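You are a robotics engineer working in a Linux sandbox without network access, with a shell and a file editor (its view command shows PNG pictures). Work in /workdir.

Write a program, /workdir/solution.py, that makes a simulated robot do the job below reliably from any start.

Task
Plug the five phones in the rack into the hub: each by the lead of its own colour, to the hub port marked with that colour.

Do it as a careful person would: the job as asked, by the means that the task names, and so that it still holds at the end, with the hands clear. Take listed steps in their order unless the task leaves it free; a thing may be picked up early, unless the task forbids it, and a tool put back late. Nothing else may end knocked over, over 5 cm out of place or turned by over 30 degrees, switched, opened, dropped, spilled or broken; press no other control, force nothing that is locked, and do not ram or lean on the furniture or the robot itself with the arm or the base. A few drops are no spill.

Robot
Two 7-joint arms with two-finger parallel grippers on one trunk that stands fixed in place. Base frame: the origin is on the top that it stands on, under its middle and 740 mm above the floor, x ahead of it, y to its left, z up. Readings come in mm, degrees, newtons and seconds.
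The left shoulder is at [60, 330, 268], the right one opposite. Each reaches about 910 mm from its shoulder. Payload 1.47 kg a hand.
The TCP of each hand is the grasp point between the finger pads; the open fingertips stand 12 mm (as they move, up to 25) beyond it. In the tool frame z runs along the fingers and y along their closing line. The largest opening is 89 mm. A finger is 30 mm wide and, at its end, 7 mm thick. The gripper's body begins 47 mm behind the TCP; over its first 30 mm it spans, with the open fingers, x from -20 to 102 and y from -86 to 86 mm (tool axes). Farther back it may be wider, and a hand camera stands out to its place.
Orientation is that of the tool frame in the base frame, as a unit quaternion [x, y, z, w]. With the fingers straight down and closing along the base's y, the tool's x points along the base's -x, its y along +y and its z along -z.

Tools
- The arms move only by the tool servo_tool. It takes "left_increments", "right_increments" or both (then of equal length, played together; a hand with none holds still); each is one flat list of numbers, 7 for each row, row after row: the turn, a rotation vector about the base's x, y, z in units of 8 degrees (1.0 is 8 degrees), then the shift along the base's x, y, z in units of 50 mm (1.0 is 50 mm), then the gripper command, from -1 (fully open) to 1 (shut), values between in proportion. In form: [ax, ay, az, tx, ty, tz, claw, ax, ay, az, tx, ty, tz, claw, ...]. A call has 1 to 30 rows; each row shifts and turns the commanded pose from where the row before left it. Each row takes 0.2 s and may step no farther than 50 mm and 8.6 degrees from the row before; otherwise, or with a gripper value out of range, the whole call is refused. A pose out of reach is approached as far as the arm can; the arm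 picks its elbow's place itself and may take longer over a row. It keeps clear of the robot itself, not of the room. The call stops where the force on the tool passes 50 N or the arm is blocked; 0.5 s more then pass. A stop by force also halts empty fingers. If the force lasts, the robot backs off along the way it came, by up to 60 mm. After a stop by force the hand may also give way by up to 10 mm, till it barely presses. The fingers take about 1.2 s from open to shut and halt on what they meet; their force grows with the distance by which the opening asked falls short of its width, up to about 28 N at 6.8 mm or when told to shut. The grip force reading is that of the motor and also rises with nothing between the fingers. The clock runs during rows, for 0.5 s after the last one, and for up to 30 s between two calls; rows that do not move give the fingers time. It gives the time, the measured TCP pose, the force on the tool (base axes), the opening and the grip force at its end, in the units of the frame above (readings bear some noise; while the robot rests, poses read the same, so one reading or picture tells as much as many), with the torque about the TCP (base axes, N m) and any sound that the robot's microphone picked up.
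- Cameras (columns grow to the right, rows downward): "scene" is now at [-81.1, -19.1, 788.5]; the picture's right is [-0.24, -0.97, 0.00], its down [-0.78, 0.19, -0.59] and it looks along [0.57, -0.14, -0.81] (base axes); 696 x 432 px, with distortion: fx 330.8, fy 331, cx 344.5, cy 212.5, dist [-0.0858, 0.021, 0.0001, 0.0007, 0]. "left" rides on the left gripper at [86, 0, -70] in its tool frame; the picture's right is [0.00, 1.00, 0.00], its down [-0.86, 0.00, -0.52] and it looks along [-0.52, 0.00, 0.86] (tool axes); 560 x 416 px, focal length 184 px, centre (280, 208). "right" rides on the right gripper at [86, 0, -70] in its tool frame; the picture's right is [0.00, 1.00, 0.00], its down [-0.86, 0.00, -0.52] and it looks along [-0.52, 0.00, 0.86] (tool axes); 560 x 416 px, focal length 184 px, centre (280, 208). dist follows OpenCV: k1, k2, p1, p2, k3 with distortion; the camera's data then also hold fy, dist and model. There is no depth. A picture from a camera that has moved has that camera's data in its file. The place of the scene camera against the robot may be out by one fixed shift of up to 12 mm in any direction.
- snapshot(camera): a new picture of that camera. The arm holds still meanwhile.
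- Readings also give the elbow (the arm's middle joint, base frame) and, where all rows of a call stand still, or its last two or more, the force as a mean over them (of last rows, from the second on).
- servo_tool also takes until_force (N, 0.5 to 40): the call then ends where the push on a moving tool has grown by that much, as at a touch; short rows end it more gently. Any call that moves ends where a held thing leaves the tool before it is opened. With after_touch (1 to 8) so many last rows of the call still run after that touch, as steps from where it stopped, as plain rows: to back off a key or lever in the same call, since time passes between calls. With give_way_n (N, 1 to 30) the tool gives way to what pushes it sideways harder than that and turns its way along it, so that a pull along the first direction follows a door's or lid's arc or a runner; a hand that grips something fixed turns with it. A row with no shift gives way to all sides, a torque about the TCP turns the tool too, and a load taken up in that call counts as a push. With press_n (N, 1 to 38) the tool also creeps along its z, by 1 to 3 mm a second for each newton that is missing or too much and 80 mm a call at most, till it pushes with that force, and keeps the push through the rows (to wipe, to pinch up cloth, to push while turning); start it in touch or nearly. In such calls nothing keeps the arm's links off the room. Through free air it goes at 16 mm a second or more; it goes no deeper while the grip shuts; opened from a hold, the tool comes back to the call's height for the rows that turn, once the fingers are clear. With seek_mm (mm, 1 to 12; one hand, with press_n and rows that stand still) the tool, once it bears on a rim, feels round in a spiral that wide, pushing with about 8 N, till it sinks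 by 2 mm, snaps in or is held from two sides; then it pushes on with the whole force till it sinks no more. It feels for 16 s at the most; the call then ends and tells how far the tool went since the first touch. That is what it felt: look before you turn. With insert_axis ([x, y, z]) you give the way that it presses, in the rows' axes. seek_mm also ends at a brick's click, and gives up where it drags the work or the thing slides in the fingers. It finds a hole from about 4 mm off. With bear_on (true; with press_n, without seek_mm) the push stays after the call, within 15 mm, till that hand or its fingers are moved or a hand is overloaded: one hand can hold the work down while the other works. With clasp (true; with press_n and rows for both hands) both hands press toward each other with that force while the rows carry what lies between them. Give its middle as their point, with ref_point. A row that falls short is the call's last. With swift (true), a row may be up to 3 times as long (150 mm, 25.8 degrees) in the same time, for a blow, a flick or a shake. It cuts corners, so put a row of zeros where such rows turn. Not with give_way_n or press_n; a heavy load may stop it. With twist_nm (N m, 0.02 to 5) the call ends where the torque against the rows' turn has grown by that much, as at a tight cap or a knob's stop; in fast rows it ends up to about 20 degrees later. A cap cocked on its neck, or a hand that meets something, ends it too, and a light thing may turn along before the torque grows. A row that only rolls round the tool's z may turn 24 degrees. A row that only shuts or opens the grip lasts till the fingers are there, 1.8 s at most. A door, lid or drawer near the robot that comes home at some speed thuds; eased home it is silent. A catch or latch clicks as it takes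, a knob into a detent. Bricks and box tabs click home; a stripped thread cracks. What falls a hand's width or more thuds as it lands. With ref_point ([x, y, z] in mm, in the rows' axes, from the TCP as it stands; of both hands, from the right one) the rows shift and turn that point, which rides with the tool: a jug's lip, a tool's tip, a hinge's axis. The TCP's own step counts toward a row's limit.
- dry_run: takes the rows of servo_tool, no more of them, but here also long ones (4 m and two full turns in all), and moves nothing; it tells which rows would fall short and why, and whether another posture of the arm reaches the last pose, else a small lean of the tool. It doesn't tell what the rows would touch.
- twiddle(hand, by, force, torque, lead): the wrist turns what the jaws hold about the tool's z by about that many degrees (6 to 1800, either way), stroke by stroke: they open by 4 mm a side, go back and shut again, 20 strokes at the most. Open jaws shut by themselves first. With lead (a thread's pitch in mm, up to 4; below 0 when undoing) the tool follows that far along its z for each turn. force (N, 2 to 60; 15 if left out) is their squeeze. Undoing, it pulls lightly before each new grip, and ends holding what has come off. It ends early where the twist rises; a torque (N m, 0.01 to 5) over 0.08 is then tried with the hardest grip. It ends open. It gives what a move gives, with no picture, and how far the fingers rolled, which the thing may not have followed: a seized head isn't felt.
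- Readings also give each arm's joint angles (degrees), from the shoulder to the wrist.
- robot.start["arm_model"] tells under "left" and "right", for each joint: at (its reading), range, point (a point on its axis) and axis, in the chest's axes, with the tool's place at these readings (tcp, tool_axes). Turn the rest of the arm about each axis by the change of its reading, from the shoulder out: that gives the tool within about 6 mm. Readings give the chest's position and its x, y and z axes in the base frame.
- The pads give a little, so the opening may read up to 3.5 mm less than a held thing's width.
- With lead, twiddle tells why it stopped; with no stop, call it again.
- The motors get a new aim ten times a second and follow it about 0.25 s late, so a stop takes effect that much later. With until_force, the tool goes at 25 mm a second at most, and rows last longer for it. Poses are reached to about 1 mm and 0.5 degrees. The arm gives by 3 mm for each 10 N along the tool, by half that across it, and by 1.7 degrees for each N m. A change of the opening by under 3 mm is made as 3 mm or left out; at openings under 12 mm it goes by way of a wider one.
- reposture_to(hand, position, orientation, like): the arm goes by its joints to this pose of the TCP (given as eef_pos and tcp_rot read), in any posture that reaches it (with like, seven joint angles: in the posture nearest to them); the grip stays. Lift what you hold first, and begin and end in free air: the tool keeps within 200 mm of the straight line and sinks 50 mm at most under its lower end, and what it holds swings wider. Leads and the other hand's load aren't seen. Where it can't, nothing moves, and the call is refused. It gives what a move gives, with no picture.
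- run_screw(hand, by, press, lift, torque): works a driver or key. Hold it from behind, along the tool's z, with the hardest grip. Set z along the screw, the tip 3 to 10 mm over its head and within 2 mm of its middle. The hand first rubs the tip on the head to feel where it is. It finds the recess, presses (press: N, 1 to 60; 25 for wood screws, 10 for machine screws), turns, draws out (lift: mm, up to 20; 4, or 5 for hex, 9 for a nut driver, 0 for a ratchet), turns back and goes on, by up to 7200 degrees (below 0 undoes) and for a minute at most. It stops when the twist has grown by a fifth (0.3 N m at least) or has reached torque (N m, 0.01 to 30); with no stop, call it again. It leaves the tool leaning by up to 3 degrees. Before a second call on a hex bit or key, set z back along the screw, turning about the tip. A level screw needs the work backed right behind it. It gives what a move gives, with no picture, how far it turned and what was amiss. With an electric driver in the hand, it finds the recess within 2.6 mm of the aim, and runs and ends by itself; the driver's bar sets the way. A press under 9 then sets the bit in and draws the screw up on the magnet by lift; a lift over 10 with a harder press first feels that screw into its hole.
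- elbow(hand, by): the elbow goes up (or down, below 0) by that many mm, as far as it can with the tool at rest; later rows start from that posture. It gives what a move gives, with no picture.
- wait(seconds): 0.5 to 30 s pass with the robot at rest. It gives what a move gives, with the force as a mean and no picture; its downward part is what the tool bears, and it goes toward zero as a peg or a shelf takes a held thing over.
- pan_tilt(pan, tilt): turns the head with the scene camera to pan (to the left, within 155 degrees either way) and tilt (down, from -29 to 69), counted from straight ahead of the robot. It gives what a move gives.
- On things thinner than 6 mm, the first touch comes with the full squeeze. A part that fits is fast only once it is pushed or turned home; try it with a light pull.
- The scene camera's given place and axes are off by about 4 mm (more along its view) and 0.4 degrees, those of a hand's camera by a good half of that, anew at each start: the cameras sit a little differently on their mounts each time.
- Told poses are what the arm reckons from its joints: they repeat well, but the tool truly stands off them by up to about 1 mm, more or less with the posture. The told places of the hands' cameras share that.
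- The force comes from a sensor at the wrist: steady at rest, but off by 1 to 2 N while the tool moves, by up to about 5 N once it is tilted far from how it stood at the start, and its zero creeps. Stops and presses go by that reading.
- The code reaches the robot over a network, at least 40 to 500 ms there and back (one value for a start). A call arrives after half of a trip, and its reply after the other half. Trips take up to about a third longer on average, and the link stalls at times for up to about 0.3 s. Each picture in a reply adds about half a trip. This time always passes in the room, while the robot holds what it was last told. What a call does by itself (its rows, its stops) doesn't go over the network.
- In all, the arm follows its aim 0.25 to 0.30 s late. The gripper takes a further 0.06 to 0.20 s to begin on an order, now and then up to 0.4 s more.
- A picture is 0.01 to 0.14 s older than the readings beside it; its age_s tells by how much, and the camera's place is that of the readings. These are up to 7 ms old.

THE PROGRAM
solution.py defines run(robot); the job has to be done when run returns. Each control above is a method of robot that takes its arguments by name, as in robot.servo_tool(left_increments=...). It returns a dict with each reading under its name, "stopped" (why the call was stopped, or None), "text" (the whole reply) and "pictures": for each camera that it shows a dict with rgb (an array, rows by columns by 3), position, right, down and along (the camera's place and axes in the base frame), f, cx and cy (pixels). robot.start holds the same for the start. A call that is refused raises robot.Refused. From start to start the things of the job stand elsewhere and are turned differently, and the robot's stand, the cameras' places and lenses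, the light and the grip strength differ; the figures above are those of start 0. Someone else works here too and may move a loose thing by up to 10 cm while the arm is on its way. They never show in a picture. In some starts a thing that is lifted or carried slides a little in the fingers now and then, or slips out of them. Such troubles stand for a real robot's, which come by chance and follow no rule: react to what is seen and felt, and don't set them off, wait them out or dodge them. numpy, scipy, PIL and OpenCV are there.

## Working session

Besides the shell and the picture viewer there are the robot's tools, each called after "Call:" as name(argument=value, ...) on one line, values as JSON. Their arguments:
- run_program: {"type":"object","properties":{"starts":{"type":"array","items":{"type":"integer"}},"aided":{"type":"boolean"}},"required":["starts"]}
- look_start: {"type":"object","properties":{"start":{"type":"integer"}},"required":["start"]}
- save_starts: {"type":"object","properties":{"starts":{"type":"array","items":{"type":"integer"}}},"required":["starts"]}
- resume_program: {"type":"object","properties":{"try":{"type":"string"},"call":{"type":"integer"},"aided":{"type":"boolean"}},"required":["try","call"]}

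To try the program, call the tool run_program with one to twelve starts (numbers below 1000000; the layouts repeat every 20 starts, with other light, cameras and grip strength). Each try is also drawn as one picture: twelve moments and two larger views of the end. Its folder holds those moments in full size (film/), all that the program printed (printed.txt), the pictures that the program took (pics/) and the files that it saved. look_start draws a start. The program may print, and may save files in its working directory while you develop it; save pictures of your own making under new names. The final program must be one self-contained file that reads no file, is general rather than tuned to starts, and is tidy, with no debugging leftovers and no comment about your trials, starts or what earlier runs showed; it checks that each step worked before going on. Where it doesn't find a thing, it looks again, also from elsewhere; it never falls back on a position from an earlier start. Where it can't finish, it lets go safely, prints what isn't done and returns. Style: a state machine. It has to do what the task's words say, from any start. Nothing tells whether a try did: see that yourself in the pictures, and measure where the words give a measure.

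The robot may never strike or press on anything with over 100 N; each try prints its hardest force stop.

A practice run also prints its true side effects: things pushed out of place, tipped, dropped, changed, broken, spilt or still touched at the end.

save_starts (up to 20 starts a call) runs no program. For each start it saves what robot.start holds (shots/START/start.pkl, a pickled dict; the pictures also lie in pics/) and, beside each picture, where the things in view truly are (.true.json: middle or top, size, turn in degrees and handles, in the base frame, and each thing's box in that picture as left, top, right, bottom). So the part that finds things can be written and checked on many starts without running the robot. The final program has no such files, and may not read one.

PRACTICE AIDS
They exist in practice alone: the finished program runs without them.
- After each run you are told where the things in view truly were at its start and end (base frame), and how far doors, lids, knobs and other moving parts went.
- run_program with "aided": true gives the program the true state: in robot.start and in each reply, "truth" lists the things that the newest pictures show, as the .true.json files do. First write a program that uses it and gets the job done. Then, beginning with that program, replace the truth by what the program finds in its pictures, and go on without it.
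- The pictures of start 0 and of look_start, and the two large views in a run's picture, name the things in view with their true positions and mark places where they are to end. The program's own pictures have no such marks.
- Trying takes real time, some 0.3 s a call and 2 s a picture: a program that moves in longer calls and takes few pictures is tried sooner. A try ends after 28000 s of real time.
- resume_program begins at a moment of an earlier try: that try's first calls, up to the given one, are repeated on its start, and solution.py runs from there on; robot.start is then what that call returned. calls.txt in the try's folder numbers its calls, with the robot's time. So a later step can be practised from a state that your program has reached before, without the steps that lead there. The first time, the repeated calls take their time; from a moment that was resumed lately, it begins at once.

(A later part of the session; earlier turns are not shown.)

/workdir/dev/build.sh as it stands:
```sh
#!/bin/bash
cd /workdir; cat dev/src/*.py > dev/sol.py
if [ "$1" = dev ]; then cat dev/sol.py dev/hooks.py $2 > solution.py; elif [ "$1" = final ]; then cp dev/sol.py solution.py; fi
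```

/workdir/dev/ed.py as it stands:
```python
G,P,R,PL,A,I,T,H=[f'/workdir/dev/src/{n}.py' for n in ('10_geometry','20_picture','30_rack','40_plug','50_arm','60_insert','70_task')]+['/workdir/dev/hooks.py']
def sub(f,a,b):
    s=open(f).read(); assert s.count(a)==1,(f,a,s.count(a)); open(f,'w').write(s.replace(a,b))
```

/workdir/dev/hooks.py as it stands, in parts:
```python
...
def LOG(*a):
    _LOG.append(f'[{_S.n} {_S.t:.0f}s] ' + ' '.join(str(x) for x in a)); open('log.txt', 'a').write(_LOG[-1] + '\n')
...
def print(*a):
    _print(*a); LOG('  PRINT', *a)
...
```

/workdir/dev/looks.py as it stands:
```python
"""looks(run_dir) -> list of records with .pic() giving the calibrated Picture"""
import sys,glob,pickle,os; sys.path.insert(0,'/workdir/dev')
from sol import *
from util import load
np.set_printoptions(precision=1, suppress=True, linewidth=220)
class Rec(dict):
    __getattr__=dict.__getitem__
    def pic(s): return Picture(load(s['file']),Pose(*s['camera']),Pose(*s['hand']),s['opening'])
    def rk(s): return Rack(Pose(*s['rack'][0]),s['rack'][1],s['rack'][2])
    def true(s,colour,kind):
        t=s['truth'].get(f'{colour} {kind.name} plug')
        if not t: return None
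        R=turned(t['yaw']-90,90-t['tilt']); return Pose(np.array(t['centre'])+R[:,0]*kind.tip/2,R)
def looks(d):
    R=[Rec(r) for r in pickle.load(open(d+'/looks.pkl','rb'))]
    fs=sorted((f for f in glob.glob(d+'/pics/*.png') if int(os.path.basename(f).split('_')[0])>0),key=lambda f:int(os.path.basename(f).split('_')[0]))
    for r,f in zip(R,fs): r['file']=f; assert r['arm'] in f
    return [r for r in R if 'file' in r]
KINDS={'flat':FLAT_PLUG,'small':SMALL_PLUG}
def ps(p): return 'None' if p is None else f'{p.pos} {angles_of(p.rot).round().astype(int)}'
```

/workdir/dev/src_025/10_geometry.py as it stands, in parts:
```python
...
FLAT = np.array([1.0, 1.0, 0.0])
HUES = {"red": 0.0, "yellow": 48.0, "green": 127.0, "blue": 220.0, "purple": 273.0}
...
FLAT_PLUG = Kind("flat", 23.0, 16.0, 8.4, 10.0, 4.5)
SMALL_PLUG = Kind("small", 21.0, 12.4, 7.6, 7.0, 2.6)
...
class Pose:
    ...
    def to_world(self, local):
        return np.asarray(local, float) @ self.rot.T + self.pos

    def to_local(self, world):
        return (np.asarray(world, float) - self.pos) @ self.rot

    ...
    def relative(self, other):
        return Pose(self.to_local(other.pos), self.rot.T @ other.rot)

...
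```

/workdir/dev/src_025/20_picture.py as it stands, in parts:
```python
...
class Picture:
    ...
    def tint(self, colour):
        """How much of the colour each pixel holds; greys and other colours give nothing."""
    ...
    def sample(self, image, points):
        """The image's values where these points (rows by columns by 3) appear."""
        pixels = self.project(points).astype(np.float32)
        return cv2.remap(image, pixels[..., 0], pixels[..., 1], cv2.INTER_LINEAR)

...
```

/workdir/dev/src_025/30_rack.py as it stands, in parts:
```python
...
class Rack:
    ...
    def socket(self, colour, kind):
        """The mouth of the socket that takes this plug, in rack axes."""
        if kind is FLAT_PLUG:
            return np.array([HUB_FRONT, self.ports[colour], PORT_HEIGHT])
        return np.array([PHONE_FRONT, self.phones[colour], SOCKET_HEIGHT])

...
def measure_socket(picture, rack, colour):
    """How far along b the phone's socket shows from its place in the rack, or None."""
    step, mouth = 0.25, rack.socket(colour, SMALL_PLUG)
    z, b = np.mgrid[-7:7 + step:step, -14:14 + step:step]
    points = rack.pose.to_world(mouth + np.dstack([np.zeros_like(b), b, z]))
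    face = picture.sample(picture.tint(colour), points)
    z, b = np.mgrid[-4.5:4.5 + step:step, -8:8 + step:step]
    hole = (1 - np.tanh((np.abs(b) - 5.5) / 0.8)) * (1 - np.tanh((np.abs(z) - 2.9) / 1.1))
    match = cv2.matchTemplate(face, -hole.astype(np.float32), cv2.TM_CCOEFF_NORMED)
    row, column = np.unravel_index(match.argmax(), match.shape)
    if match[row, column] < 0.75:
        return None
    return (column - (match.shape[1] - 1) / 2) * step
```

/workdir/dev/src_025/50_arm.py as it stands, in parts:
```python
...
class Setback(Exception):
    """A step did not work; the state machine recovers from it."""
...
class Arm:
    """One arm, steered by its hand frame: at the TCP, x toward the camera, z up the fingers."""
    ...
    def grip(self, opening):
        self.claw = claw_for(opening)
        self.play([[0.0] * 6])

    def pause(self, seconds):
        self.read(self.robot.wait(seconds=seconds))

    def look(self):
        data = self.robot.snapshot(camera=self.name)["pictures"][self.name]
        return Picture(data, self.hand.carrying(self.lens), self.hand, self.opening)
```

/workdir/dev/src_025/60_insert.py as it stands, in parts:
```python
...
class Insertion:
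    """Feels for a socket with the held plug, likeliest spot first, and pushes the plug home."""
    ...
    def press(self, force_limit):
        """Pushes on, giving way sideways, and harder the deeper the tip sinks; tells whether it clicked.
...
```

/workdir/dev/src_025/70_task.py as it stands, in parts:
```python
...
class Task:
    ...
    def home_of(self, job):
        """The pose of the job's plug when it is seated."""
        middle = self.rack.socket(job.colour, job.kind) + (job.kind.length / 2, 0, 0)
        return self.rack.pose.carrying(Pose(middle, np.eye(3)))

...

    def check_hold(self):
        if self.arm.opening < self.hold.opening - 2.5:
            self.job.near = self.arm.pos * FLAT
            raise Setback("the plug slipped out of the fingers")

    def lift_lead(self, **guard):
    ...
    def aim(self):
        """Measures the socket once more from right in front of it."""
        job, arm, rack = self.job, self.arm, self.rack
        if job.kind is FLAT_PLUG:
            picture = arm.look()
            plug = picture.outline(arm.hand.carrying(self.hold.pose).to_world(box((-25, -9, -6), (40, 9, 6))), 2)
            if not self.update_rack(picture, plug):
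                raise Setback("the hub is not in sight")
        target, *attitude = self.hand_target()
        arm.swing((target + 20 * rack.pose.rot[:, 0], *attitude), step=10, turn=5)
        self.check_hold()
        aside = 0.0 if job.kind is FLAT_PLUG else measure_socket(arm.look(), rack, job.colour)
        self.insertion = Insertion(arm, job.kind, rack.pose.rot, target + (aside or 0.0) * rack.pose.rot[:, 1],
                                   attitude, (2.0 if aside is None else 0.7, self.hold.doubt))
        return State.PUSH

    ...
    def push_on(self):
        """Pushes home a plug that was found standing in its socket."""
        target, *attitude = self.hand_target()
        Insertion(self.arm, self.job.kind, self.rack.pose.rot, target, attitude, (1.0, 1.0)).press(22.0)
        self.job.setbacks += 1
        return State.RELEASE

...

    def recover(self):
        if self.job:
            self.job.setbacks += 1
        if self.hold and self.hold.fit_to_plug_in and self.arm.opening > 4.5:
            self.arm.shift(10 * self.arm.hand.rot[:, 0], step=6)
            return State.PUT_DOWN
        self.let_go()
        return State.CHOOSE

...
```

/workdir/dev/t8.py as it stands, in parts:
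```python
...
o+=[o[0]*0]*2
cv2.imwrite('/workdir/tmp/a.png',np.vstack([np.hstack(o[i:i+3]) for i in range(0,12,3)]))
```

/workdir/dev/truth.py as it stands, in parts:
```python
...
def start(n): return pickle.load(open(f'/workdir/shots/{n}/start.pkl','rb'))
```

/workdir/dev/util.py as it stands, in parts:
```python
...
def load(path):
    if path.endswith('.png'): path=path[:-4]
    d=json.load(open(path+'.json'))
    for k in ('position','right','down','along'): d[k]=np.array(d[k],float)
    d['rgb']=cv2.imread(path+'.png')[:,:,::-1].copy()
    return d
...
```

```bash
cd /workdir && cat > dev/t36.py <<'E'
from looks import *
import sys,re
rows=[]
for d in sum([glob.glob(f'/workdir/runs/{a}_start*') for a in sys.argv[1:]],[]):
    L=looks(d); P=pickle.load(open(d+'/presses.pkl','rb'))
    for r in L:
        if r.where[:2]==['look_at_hold','run'] and r.held and r.hand[0][2]>62:
            k=KINDS[r.held[0]]; t=r.true(r.job[0],k)
            ps_=[p for p in P if p['job']==r.job and p['n']>r.n]
            if not t or not ps_ or not ps_[-1]['ok']: continue
            H=Pose(*r.held[1]); h=Pose(*r.hand).relative(t); p=ps_[-1]; tr=p['tr']
            if np.linalg.norm(r.rk().pose.to_local(t.pos)-r.rk().socket(r.job[0],k))>45: continue
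            i=np.argmax(-np.diff(tr[:,0])*(tr[:-1,3]>6)); seg=tr[max(i-2,0):i+1]
            M=(seg[:,6:9]-np.cross(p['nose'],seg[:,3:6])/1000).mean(0)
            dn=h.to_world(k.nose)-H.to_world(k.nose)
            rows.append((k is FLAT_PLUG,h.pitch-H.pitch,h.yaw,dn[2],tr[i,3],*M,len(ps_),tr[i,2],tr[i,1],tr[i,5],tr[i,4]))
R=np.array(rows); np.set_printoptions(precision=2,suppress=True)
for f in (1,0):
    r=R[R[:,0]==f]; print('flat' if f else 'small',len(r),'mean',r.mean(0)[1:],'\n   sd',r.std(0)[1:])
    print('  corr F',np.array([np.corrcoef(r[:,4],r[:,j])[0,1] for j in range(1,r.shape[1])]))
    print('  corr pitch',np.array([np.corrcoef(r[:,1],r[:,j])[0,1] for j in range(1,r.shape[1])]))
    for lo,hi in((-20,-5.5),(-5.5,-3.5),(-3.5,-1.5),(-1.5,0.5),(0.5,2.5),(2.5,9)):
        q=r[(r[:,1]>lo)&(r[:,1]<=hi)]
        if len(q): print('   pitch',lo,hi,len(q),'dz F Mx My Mz n z b Fz Fb',q.mean(0)[3:],'sdMy',q[:,6].std().round(3))
E
cd dev; python t36.py 021 025
```

```text
flat 120 mean [-0.86 -0.    0.36 14.35 -0.01  0.    0.01  1.05  0.17 -0.44 -0.89  0.69] 
   sd [2.   0.45 0.87 4.3  0.04 0.04 0.01 0.34 0.61 0.52 0.94 0.89]
  corr F [-0.21  0.01  0.03  1.   -0.16 -0.    0.12  0.29  0.31 -0.26 -0.14  0.18]
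  corr pitch [ 1.   -0.08 -0.58 -0.21  0.22  0.36 -0.55 -0.27  0.38  0.04 -0.16 -0.06]
   pitch -20 -5.5 5 dz F Mx My Mz n z b Fz Fb [ 1.66 20.9  -0.08 -0.08  0.03  1.6  -0.12 -0.77 -0.36  0.14] sdMy 0.039
   pitch -5.5 -3.5 3 dz F Mx My Mz n z b Fz Fb [ 1.99 15.8  -0.02  0.01  0.01  1.   -0.85  0.   -0.8   1.39] sdMy 0.023
   pitch -3.5 -1.5 21 dz F Mx My Mz n z b Fz Fb [ 0.73 14.76 -0.    0.    0.01  1.05 -0.01 -0.45 -1.07  0.98] sdMy 0.041
   pitch -1.5 0.5 73 dz F Mx My Mz n z b Fz Fb [ 0.22 13.42 -0.01  0.01  0.    1.    0.22 -0.45 -0.73  0.66] sdMy 0.03
   pitch 0.5 2.5 15 dz F Mx My Mz n z b Fz Fb [ 0.14 15.08 -0.01  0.01  0.    1.    0.12 -0.38 -1.57  0.6 ] sdMy 0.04
   pitch 2.5 9 3 dz F Mx My Mz n z b Fz Fb [-1.37 18.19 -0.06  0.03 -0.03  1.67  1.81 -0.41 -0.97  0.09] sdMy 0.037
small 120 mean [-1.06  0.09  0.13 14.05 -0.    0.01  0.    1.43  0.71 -0.22 -1.35  0.48] 
   sd [1.26 0.46 0.58 3.34 0.03 0.04 0.01 1.03 0.6  1.05 0.61 0.81]
  corr F [ 0.02  0.1  -0.    1.   -0.05 -0.11 -0.02  0.14  0.41  0.04 -0.33  0.07]
  corr pitch [ 1.    0.09 -0.31  0.02 -0.08  0.08 -0.1   0.06  0.21  0.03 -0.01 -0.05]
   pitch -5.5 -3.5 3 dz F Mx My Mz n z b Fz Fb [ 0.63 15.85 -0.01 -0.01  0.    1.    0.59  0.16 -1.43  0.19] sdMy 0.037
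   pitch -3.5 -1.5 39 dz F Mx My Mz n z b Fz Fb [ 0.26 13.95 -0.    0.01  0.    1.46  0.57 -0.34 -1.36  0.63] sdMy 0.04
   pitch -1.5 0.5 66 dz F Mx My Mz n z b Fz Fb [ 0.04 13.82  0.    0.01  0.    1.44  0.79 -0.14 -1.36  0.44] sdMy 0.036
   pitch 0.5 2.5 11 dz F Mx My Mz n z b Fz Fb [ 0.05 14.93 -0.01  0.02 -0.    1.36  0.81 -0.24 -1.24  0.38] sdMy 0.049
   pitch 2.5 9 1 dz F Mx My Mz n z b Fz Fb [ 0.06 17.46 -0.02  0.1  -0.01  1.    0.27 -1.7  -1.8  -0.28] sdMy 0.0
```

```bash
cd /workdir && cat > dev/t37.py <<'E'
from looks import *
import sys,re
ims=[];out=[]
for d in sorted(sum([glob.glob(f'/workdir/runs/{a}_start*') for a in sys.argv[1:]],[])):
    L=looks(d); P=pickle.load(open(d+'/presses.pkl','rb')); line=[]
    for r in L:
        if r.where[0]=='aim' and r.job[1]=='small':
            p=r.pic(); rack=r.rk(); colour=r.job[0]
            step, mouth = 0.25, rack.socket(colour, SMALL_PLUG)
            z, b = np.mgrid[-7:7 + step:step, -14:14 + step:step]
            points = rack.pose.to_world(mouth + np.dstack([np.zeros_like(b), b, z]))
            face = p.sample(p.tint(colour), points)
            z, b = np.mgrid[-4.5:4.5 + step:step, -8:8 + step:step]
            hole = (1 - np.tanh((np.abs(b) - 5.5) / 0.8)) * (1 - np.tanh((np.abs(z) - 2.9) / 1.1))
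            match = cv2.matchTemplate(face, -hole.astype(np.float32), cv2.TM_CCOEFF_NORMED)
            row, column = np.unravel_index(match.argmax(), match.shape)
            off=(column - (match.shape[1] - 1) / 2) * step; used=off if match.max()>=0.75 else 0
            pp=[q for q in P if q['job']==r.job]; tr=pp[-1]['tr']; i=np.argmax(-np.diff(tr[:,0])*(tr[:-1,3]>6)); true=used+tr[i,1]
            line.append(f'{colour[0]} {match.max():.2f} {off:4.1f}/{true:4.1f} x{len(pp)}'); out.append((match.max(),off,true,len(pp)))
            if match.max()<0.75 or abs(off-true)>1.5:
                im=p.sample(cv2.imread(r.file),points)[::-1]; f=np.clip(face[::-1]/face.max()*255,0,255).astype(np.uint8)
                im=np.vstack([np.clip(im*2.0,0,255).astype(np.uint8),cv2.cvtColor(f,cv2.COLOR_GRAY2BGR)]); im=cv2.resize(im,None,fx=1.4,fy=1.4); cv2.putText(im,f'{d[-2:]}{colour[0]} {match.max():.2f} {off:.1f}/{true:.1f}',(2,12),0,0.4,(0,255,255),1); ims.append(im)
    print(d[-11:],' | '.join(line))
while len(ims)%8: ims.append(ims[0]*0)
cv2.imwrite('/tmp/a.png',np.vstack([np.hstack(ims[i:i+8]) for i in range(0,len(ims),8)]))
E
cd dev; python t37.py 021 025
```

```text
/021_start1 g 0.79 -0.8/-0.9 x3 | b 0.41 -1.0/-2.6 x2 | p 0.89 -0.8/-1.0 x1 | y 0.89 -1.0/-0.7 x1 | r 0.91 -1.2/-0.9 x1
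021_start10 g 0.87 -1.8/-2.2 x3 | b 0.49  3.2/-1.2 x2 | p 0.66  0.0/-1.0 x1 | y 0.87 -1.8/-1.6 x2 | r 0.87 -0.2/-1.1 x1
021_start13 g 0.64 -2.2/-2.8 x3 | b 0.61  0.5/ 0.4 x1 | p 0.88  0.5/ 0.4 x1 | y 0.51 -4.5/-3.7 x3 | r 0.79 -1.5/-2.6 x1
021_start14 g 0.87  1.0/ 0.2 x1 | b 0.62  0.8/ 0.3 x1 | p 0.69  0.0/-0.2 x1 | y 0.61 -1.5/-1.7 x1 | r 0.94  0.5/ 0.2 x1
021_start15 g 0.86  0.0/-0.4 x1 | b 0.60  2.0/ 2.3 x3 | p 0.79  1.0/ 1.9 x1 | y 0.73  0.2/ 0.6 x3 | r 0.72  1.0/ 1.1 x3
021_start16 g 0.87 -1.0/-0.8 x1 | b 0.56  1.0/ 0.8 x1 | p 0.89  0.5/ 0.6 x1 | y 0.78 -0.5/-0.2 x1 | r 0.84  0.8/ 1.1 x1
021_start17 g 0.91 -0.5/-1.0 x1 | b 0.56  0.0/-0.1 x1 | p 0.71  0.8/ 1.0 x1 | y 0.52 -3.0/-2.5 x3 | r 0.76 -1.0/-1.5 x1
021_start18 g 0.79 -0.2/-0.6 x1 | b 0.59  1.2/ 0.6 x1 | p 0.89  0.8/ 1.1 x1 | y 0.79 -2.0/-2.1 x1 | r 0.90 -1.0/-1.1 x1
021_start19 g 0.93  0.0/-0.3 x1 | b 0.61  0.0/-0.3 x1 | p 0.88  0.2/-0.1 x1 | y 0.92 -0.2/ 0.5 x1 | r 0.87  0.0/ 0.1 x1
/021_start4 g 0.88 -1.5/-2.0 x1 | b 0.47  2.2/-0.2 x1 | p 0.66  0.5/-0.2 x1 | y 0.72 -3.5/-2.7 x3 | r 0.81 -1.8/-1.8 x1
/021_start5 g 0.92  0.2/-0.3 x1 | b 0.57 -0.8/-0.6 x1 | p 0.91 -0.5/-0.9 x1 | y 0.64 -0.5/-0.9 x1 | r 0.74 -0.2/-0.9 x1
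/021_start9 g 0.91 -0.2/-1.5 x1 | b 0.56 -0.2/-1.1 x1 | p 0.87 -0.5/-0.8 x1 | y 0.75 -1.2/-1.5 x1 | r 0.87 -0.8/-1.6 x1
025_start20 g 0.86 -1.8/-2.6 x1 | b 0.79  0.2/ 0.5 x1 | p 0.88  0.0/-0.3 x1 | y 0.62 -3.2/-3.3 x5 | r 0.92  0.2/ 0.0 x1
025_start22 g 0.90 -1.0/-1.4 x1 | b 0.85 -1.0/-1.4 x1 | p 0.89 -0.5/-1.1 x1 | y 0.80 -2.5/-2.4 x1 | r 0.82 -1.8/-2.3 x1
025_start23 g 0.71  1.5/ 1.4 x1 | b 0.71 -0.5/-0.1 x1 | p 0.90 -1.2/-1.6 x1 | y 0.64 -2.5/-2.3 x2 | r 0.90 -1.5/-1.4 x1
025_start26 g 0.58  1.2/ 1.0 x2 | b 0.83  0.2/-0.4 x2 | p 0.65  0.0/-1.6 x2 | y 0.48  5.0/ 3.8 x7 | r 0.52  4.0/ 3.1 x7
025_start27 g 0.88 -1.2/-1.0 x1 | b 0.90  0.0/ 0.1 x1 | p 0.88  0.5/ 0.9 x1 | y 0.75 -1.8/-0.8 x1 | r 0.92 -1.5/-1.6 x1
025_start28 g 0.91 -0.2/-0.8 x1 | b 0.74  0.0/ 0.3 x1 | p 0.85  0.5/ 0.9 x1 | y 0.69 -0.8/-0.4 x1 | r 0.81 -0.5/-1.1 x1
025_start31 g 0.84 -0.5/-0.6 x1 | b 0.84 -1.0/-0.6 x1 | p 0.84 -0.8/-0.7 x1 | y 0.77 -3.0/-3.2 x1 | r 0.60  0.8/ 1.6 x2
025_start32 g 0.83 -1.0/-2.2 x1 | b 0.51 -0.2/-0.2 x1 | p 0.62 -0.8/-1.7 x2 | y 0.78 -0.2/ 0.6 x4 | r 0.70  0.8/ 0.8 x2
025_start33 g 0.86 -1.8/-3.1 x1 | b 0.88 -1.8/-1.0 x1 | p 0.91 -2.5/-2.4 x1 | y 0.87 -1.0/-1.1 x2 | r 0.89 -0.8/-1.0 x1
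025_start34 g 0.76  0.0/-1.1 x1 | b 0.56 -0.5/-0.7 x1 | p 0.81  0.2/-0.3 x1 | y 0.70 -0.8/-0.4 x1 | r 0.94  0.2/-0.4 x1
025_start36 g 0.81  0.0/-0.8 x1 | b 0.72 -0.5/-0.2 x1 | p 0.90 -0.8/-0.4 x1 | y 0.87  0.2/ 0.3 x1 | r 0.90  1.0/ 0.6 x1
025_start38 g 0.86 -0.5/-1.0 x1 | b 0.80 -0.5/-0.0 x1 | p 0.91  0.2/ 0.4 x1 | y 0.54  1.5/ 1.9 x2 | r 0.55  1.2/ 1.7 x3
```

View /tmp/a.png

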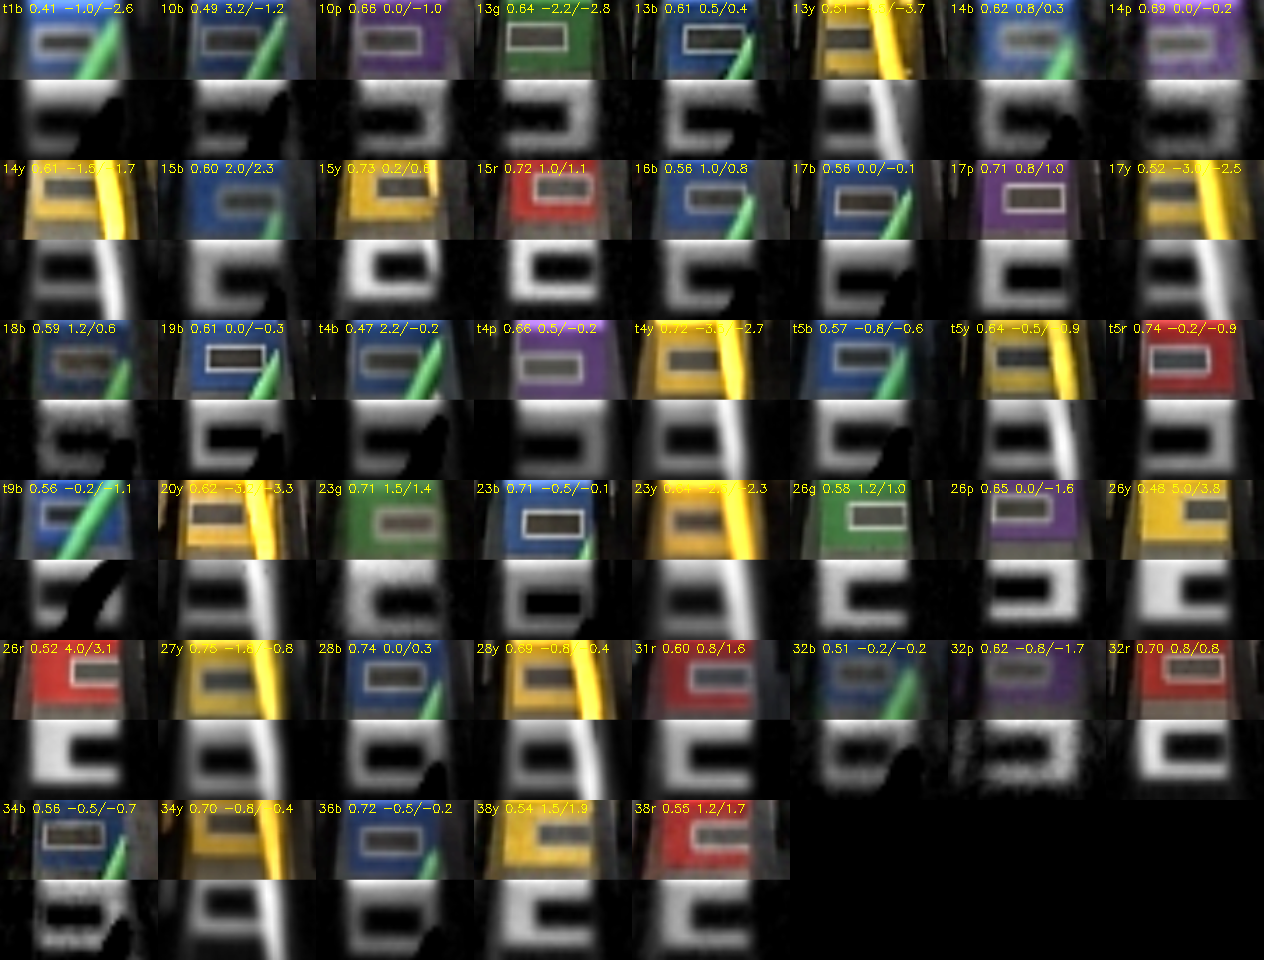

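```bash
cd /workdir/dev && python - <<'E'
from ed import *
sub(R,'''    """How far along b the phone's socket shows from its place in the rack, or None."""''','''    """How far along b the phone's socket shows from its place in the rack, and how unsure that is."""''')
sub(R,'''    row, column = np.unravel_index(match.argmax(), match.shape)
    if match[row, column] < 0.75:
        return None
    return (column - (match.shape[1] - 1) / 2) * step
''','''    if match.max() < 0.45:
        return 0.0, 2.0
    aside = (match.max(0).argmax() - (match.shape[1] - 1) / 2) * step
    return (aside, 0.7) if match.max() > 0.75 else (0.85 * aside, 1.1)
''')
sub(T,'''        aside = 0.0 if job.kind is FLAT_PLUG else measure_socket(arm.look(), rack, job.colour)
        self.insertion = Insertion(arm, job.kind, rack.pose.rot, target + (aside or 0.0) * rack.pose.rot[:, 1],
                                   attitude, (2.0 if aside is None else 0.7, self.hold.doubt))
''','''        aside, doubt = (0.0, 0.7) if job.kind is FLAT_PLUG else measure_socket(arm.look(), rack, job.colour)
        self.insertion = Insertion(arm, job.kind, rack.pose.rot, target + aside * rack.pose.rot[:, 1],
                                   attitude, (doubt, self.hold.doubt))
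''')
sub(T,'''    def check_hold(self):
        if self.arm.opening < self.hold.opening - 2.5:
            self.job.near = self.arm.pos * FLAT
            raise Setback("the plug slipped out of the fingers")
''','''    def check_hold(self):
        if self.arm.opening < self.hold.opening - 2.5:
            raise Setback("the plug slipped in the fingers")
''')
sub(T,'''    def recover(self):
        if self.job:
            self.job.setbacks += 1
        if self.hold and''','''    def recover(self):
        """Frees the hand after a setback, so that the job can begin afresh."""
        self.arm.pause(0.5)
        if self.job:
            self.job.setbacks += 1
        if self.hold:
            self.job.near = self.arm.pos * FLAT
        if self.hold and''')
sub(T,"(1.0, 1.0)).press(22.0)","(1.0, 1.0)).press(18.0)")
E
cat > faults.py <<'E'

# ======================= injected faults =======================
_MAXSET = 12
_F = dict(plan=None, drop=None)
def _plan():
    if _F['plan'] is None:
        rng = np.random.default_rng(int(abs(sum(_S.start['right_eef_pos'])) * 10 + np.asarray(_S.start['pictures']['scene']['rgb'], int).sum()) % 2**31); _F['rng'] = rng
        cols = list(rng.permutation(list(HUES))); kinds = list(rng.permutation(_KINDS))
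        _F['plan'] = {}
        for c, k in zip(cols, kinds[:_NF]):
            what, end = k.split(':'); _F['plan'][(str(c), end if end != 'any' else str(rng.choice(['flat', 'small'])))] = what
        LOG('  PLAN', _F['plan'])
    return _F['plan']
def _fault(s, what):
    key = (s.job.colour, s.job.kind.name)
    if _plan().get(key) == what: del _F['plan'][key]; LOG('  FAULT', what, key); return True
_carry = Task.carry
def _carry2(s):
    if _fault(s, 'drop'): _F['drop'] = int(_F['rng'].integers(2, 68 if s.job.kind is FLAT_PLUG else 38))
    if _fault(s, 'slide'):
        d = np.array([_F['rng'].uniform(-3, 3), 0, _F['rng'].choice([-1, 1]) * _F['rng'].uniform(2, 4)]); s.hold.pose.pos = s.hold.pose.pos + d; LOG('  FAULT by', d)
    try: return _carry(s)
    finally: _F['drop'] = None
Task.carry = _carry2
_play = Arm.play
def _play2(s, rows, **k):
    if _F['drop'] is None or _F['drop'] >= len(rows):
        if _F['drop'] is not None: _F['drop'] -= len(rows)
        return _play(s, rows, **k)
    n = _F['drop']; _F['drop'] = None
    _play(s, rows[:n], **k); LOG('  FAULT dropped at', s.pos, _TASK.rack.pose.to_local(s.pos)); s.grip(30); s.grip(0); s.stopped = 'the held thing left the tool'
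Arm.play = _play2
_push = Task.push
def _push2(s):
    if _fault(s, 'miss'): raise Setback('injected miss')
    return _push(s)
Task.push = _push2
_confirm = Task.confirm_seat
def _confirm2(s, job):
    if s.job is job and _fault(s, 'doubt'):
        _confirm(s, job); job.seated, job.near = False, s.home_of(job).to_world((60, 0, 0)); return False
    return _confirm(s, job)
Task.confirm_seat = _confirm2
_KINDS = ['drop:flat', 'drop:small', 'miss:flat', 'miss:small', 'slide:any', 'doubt:any', 'drop:flat']; _NF = 2
E
sed -i 's/if rest.startswith((.STOP.,.HEARD.))/if rest.startswith(("STOP","HEARD","FAULT"))/' summ.py; sed -i 's/\[:700\]/[:1100]/' summ.py
bash build.sh dev dev/faults.py; cd ..; python -c "import solution"
```

```text
(no output)
```

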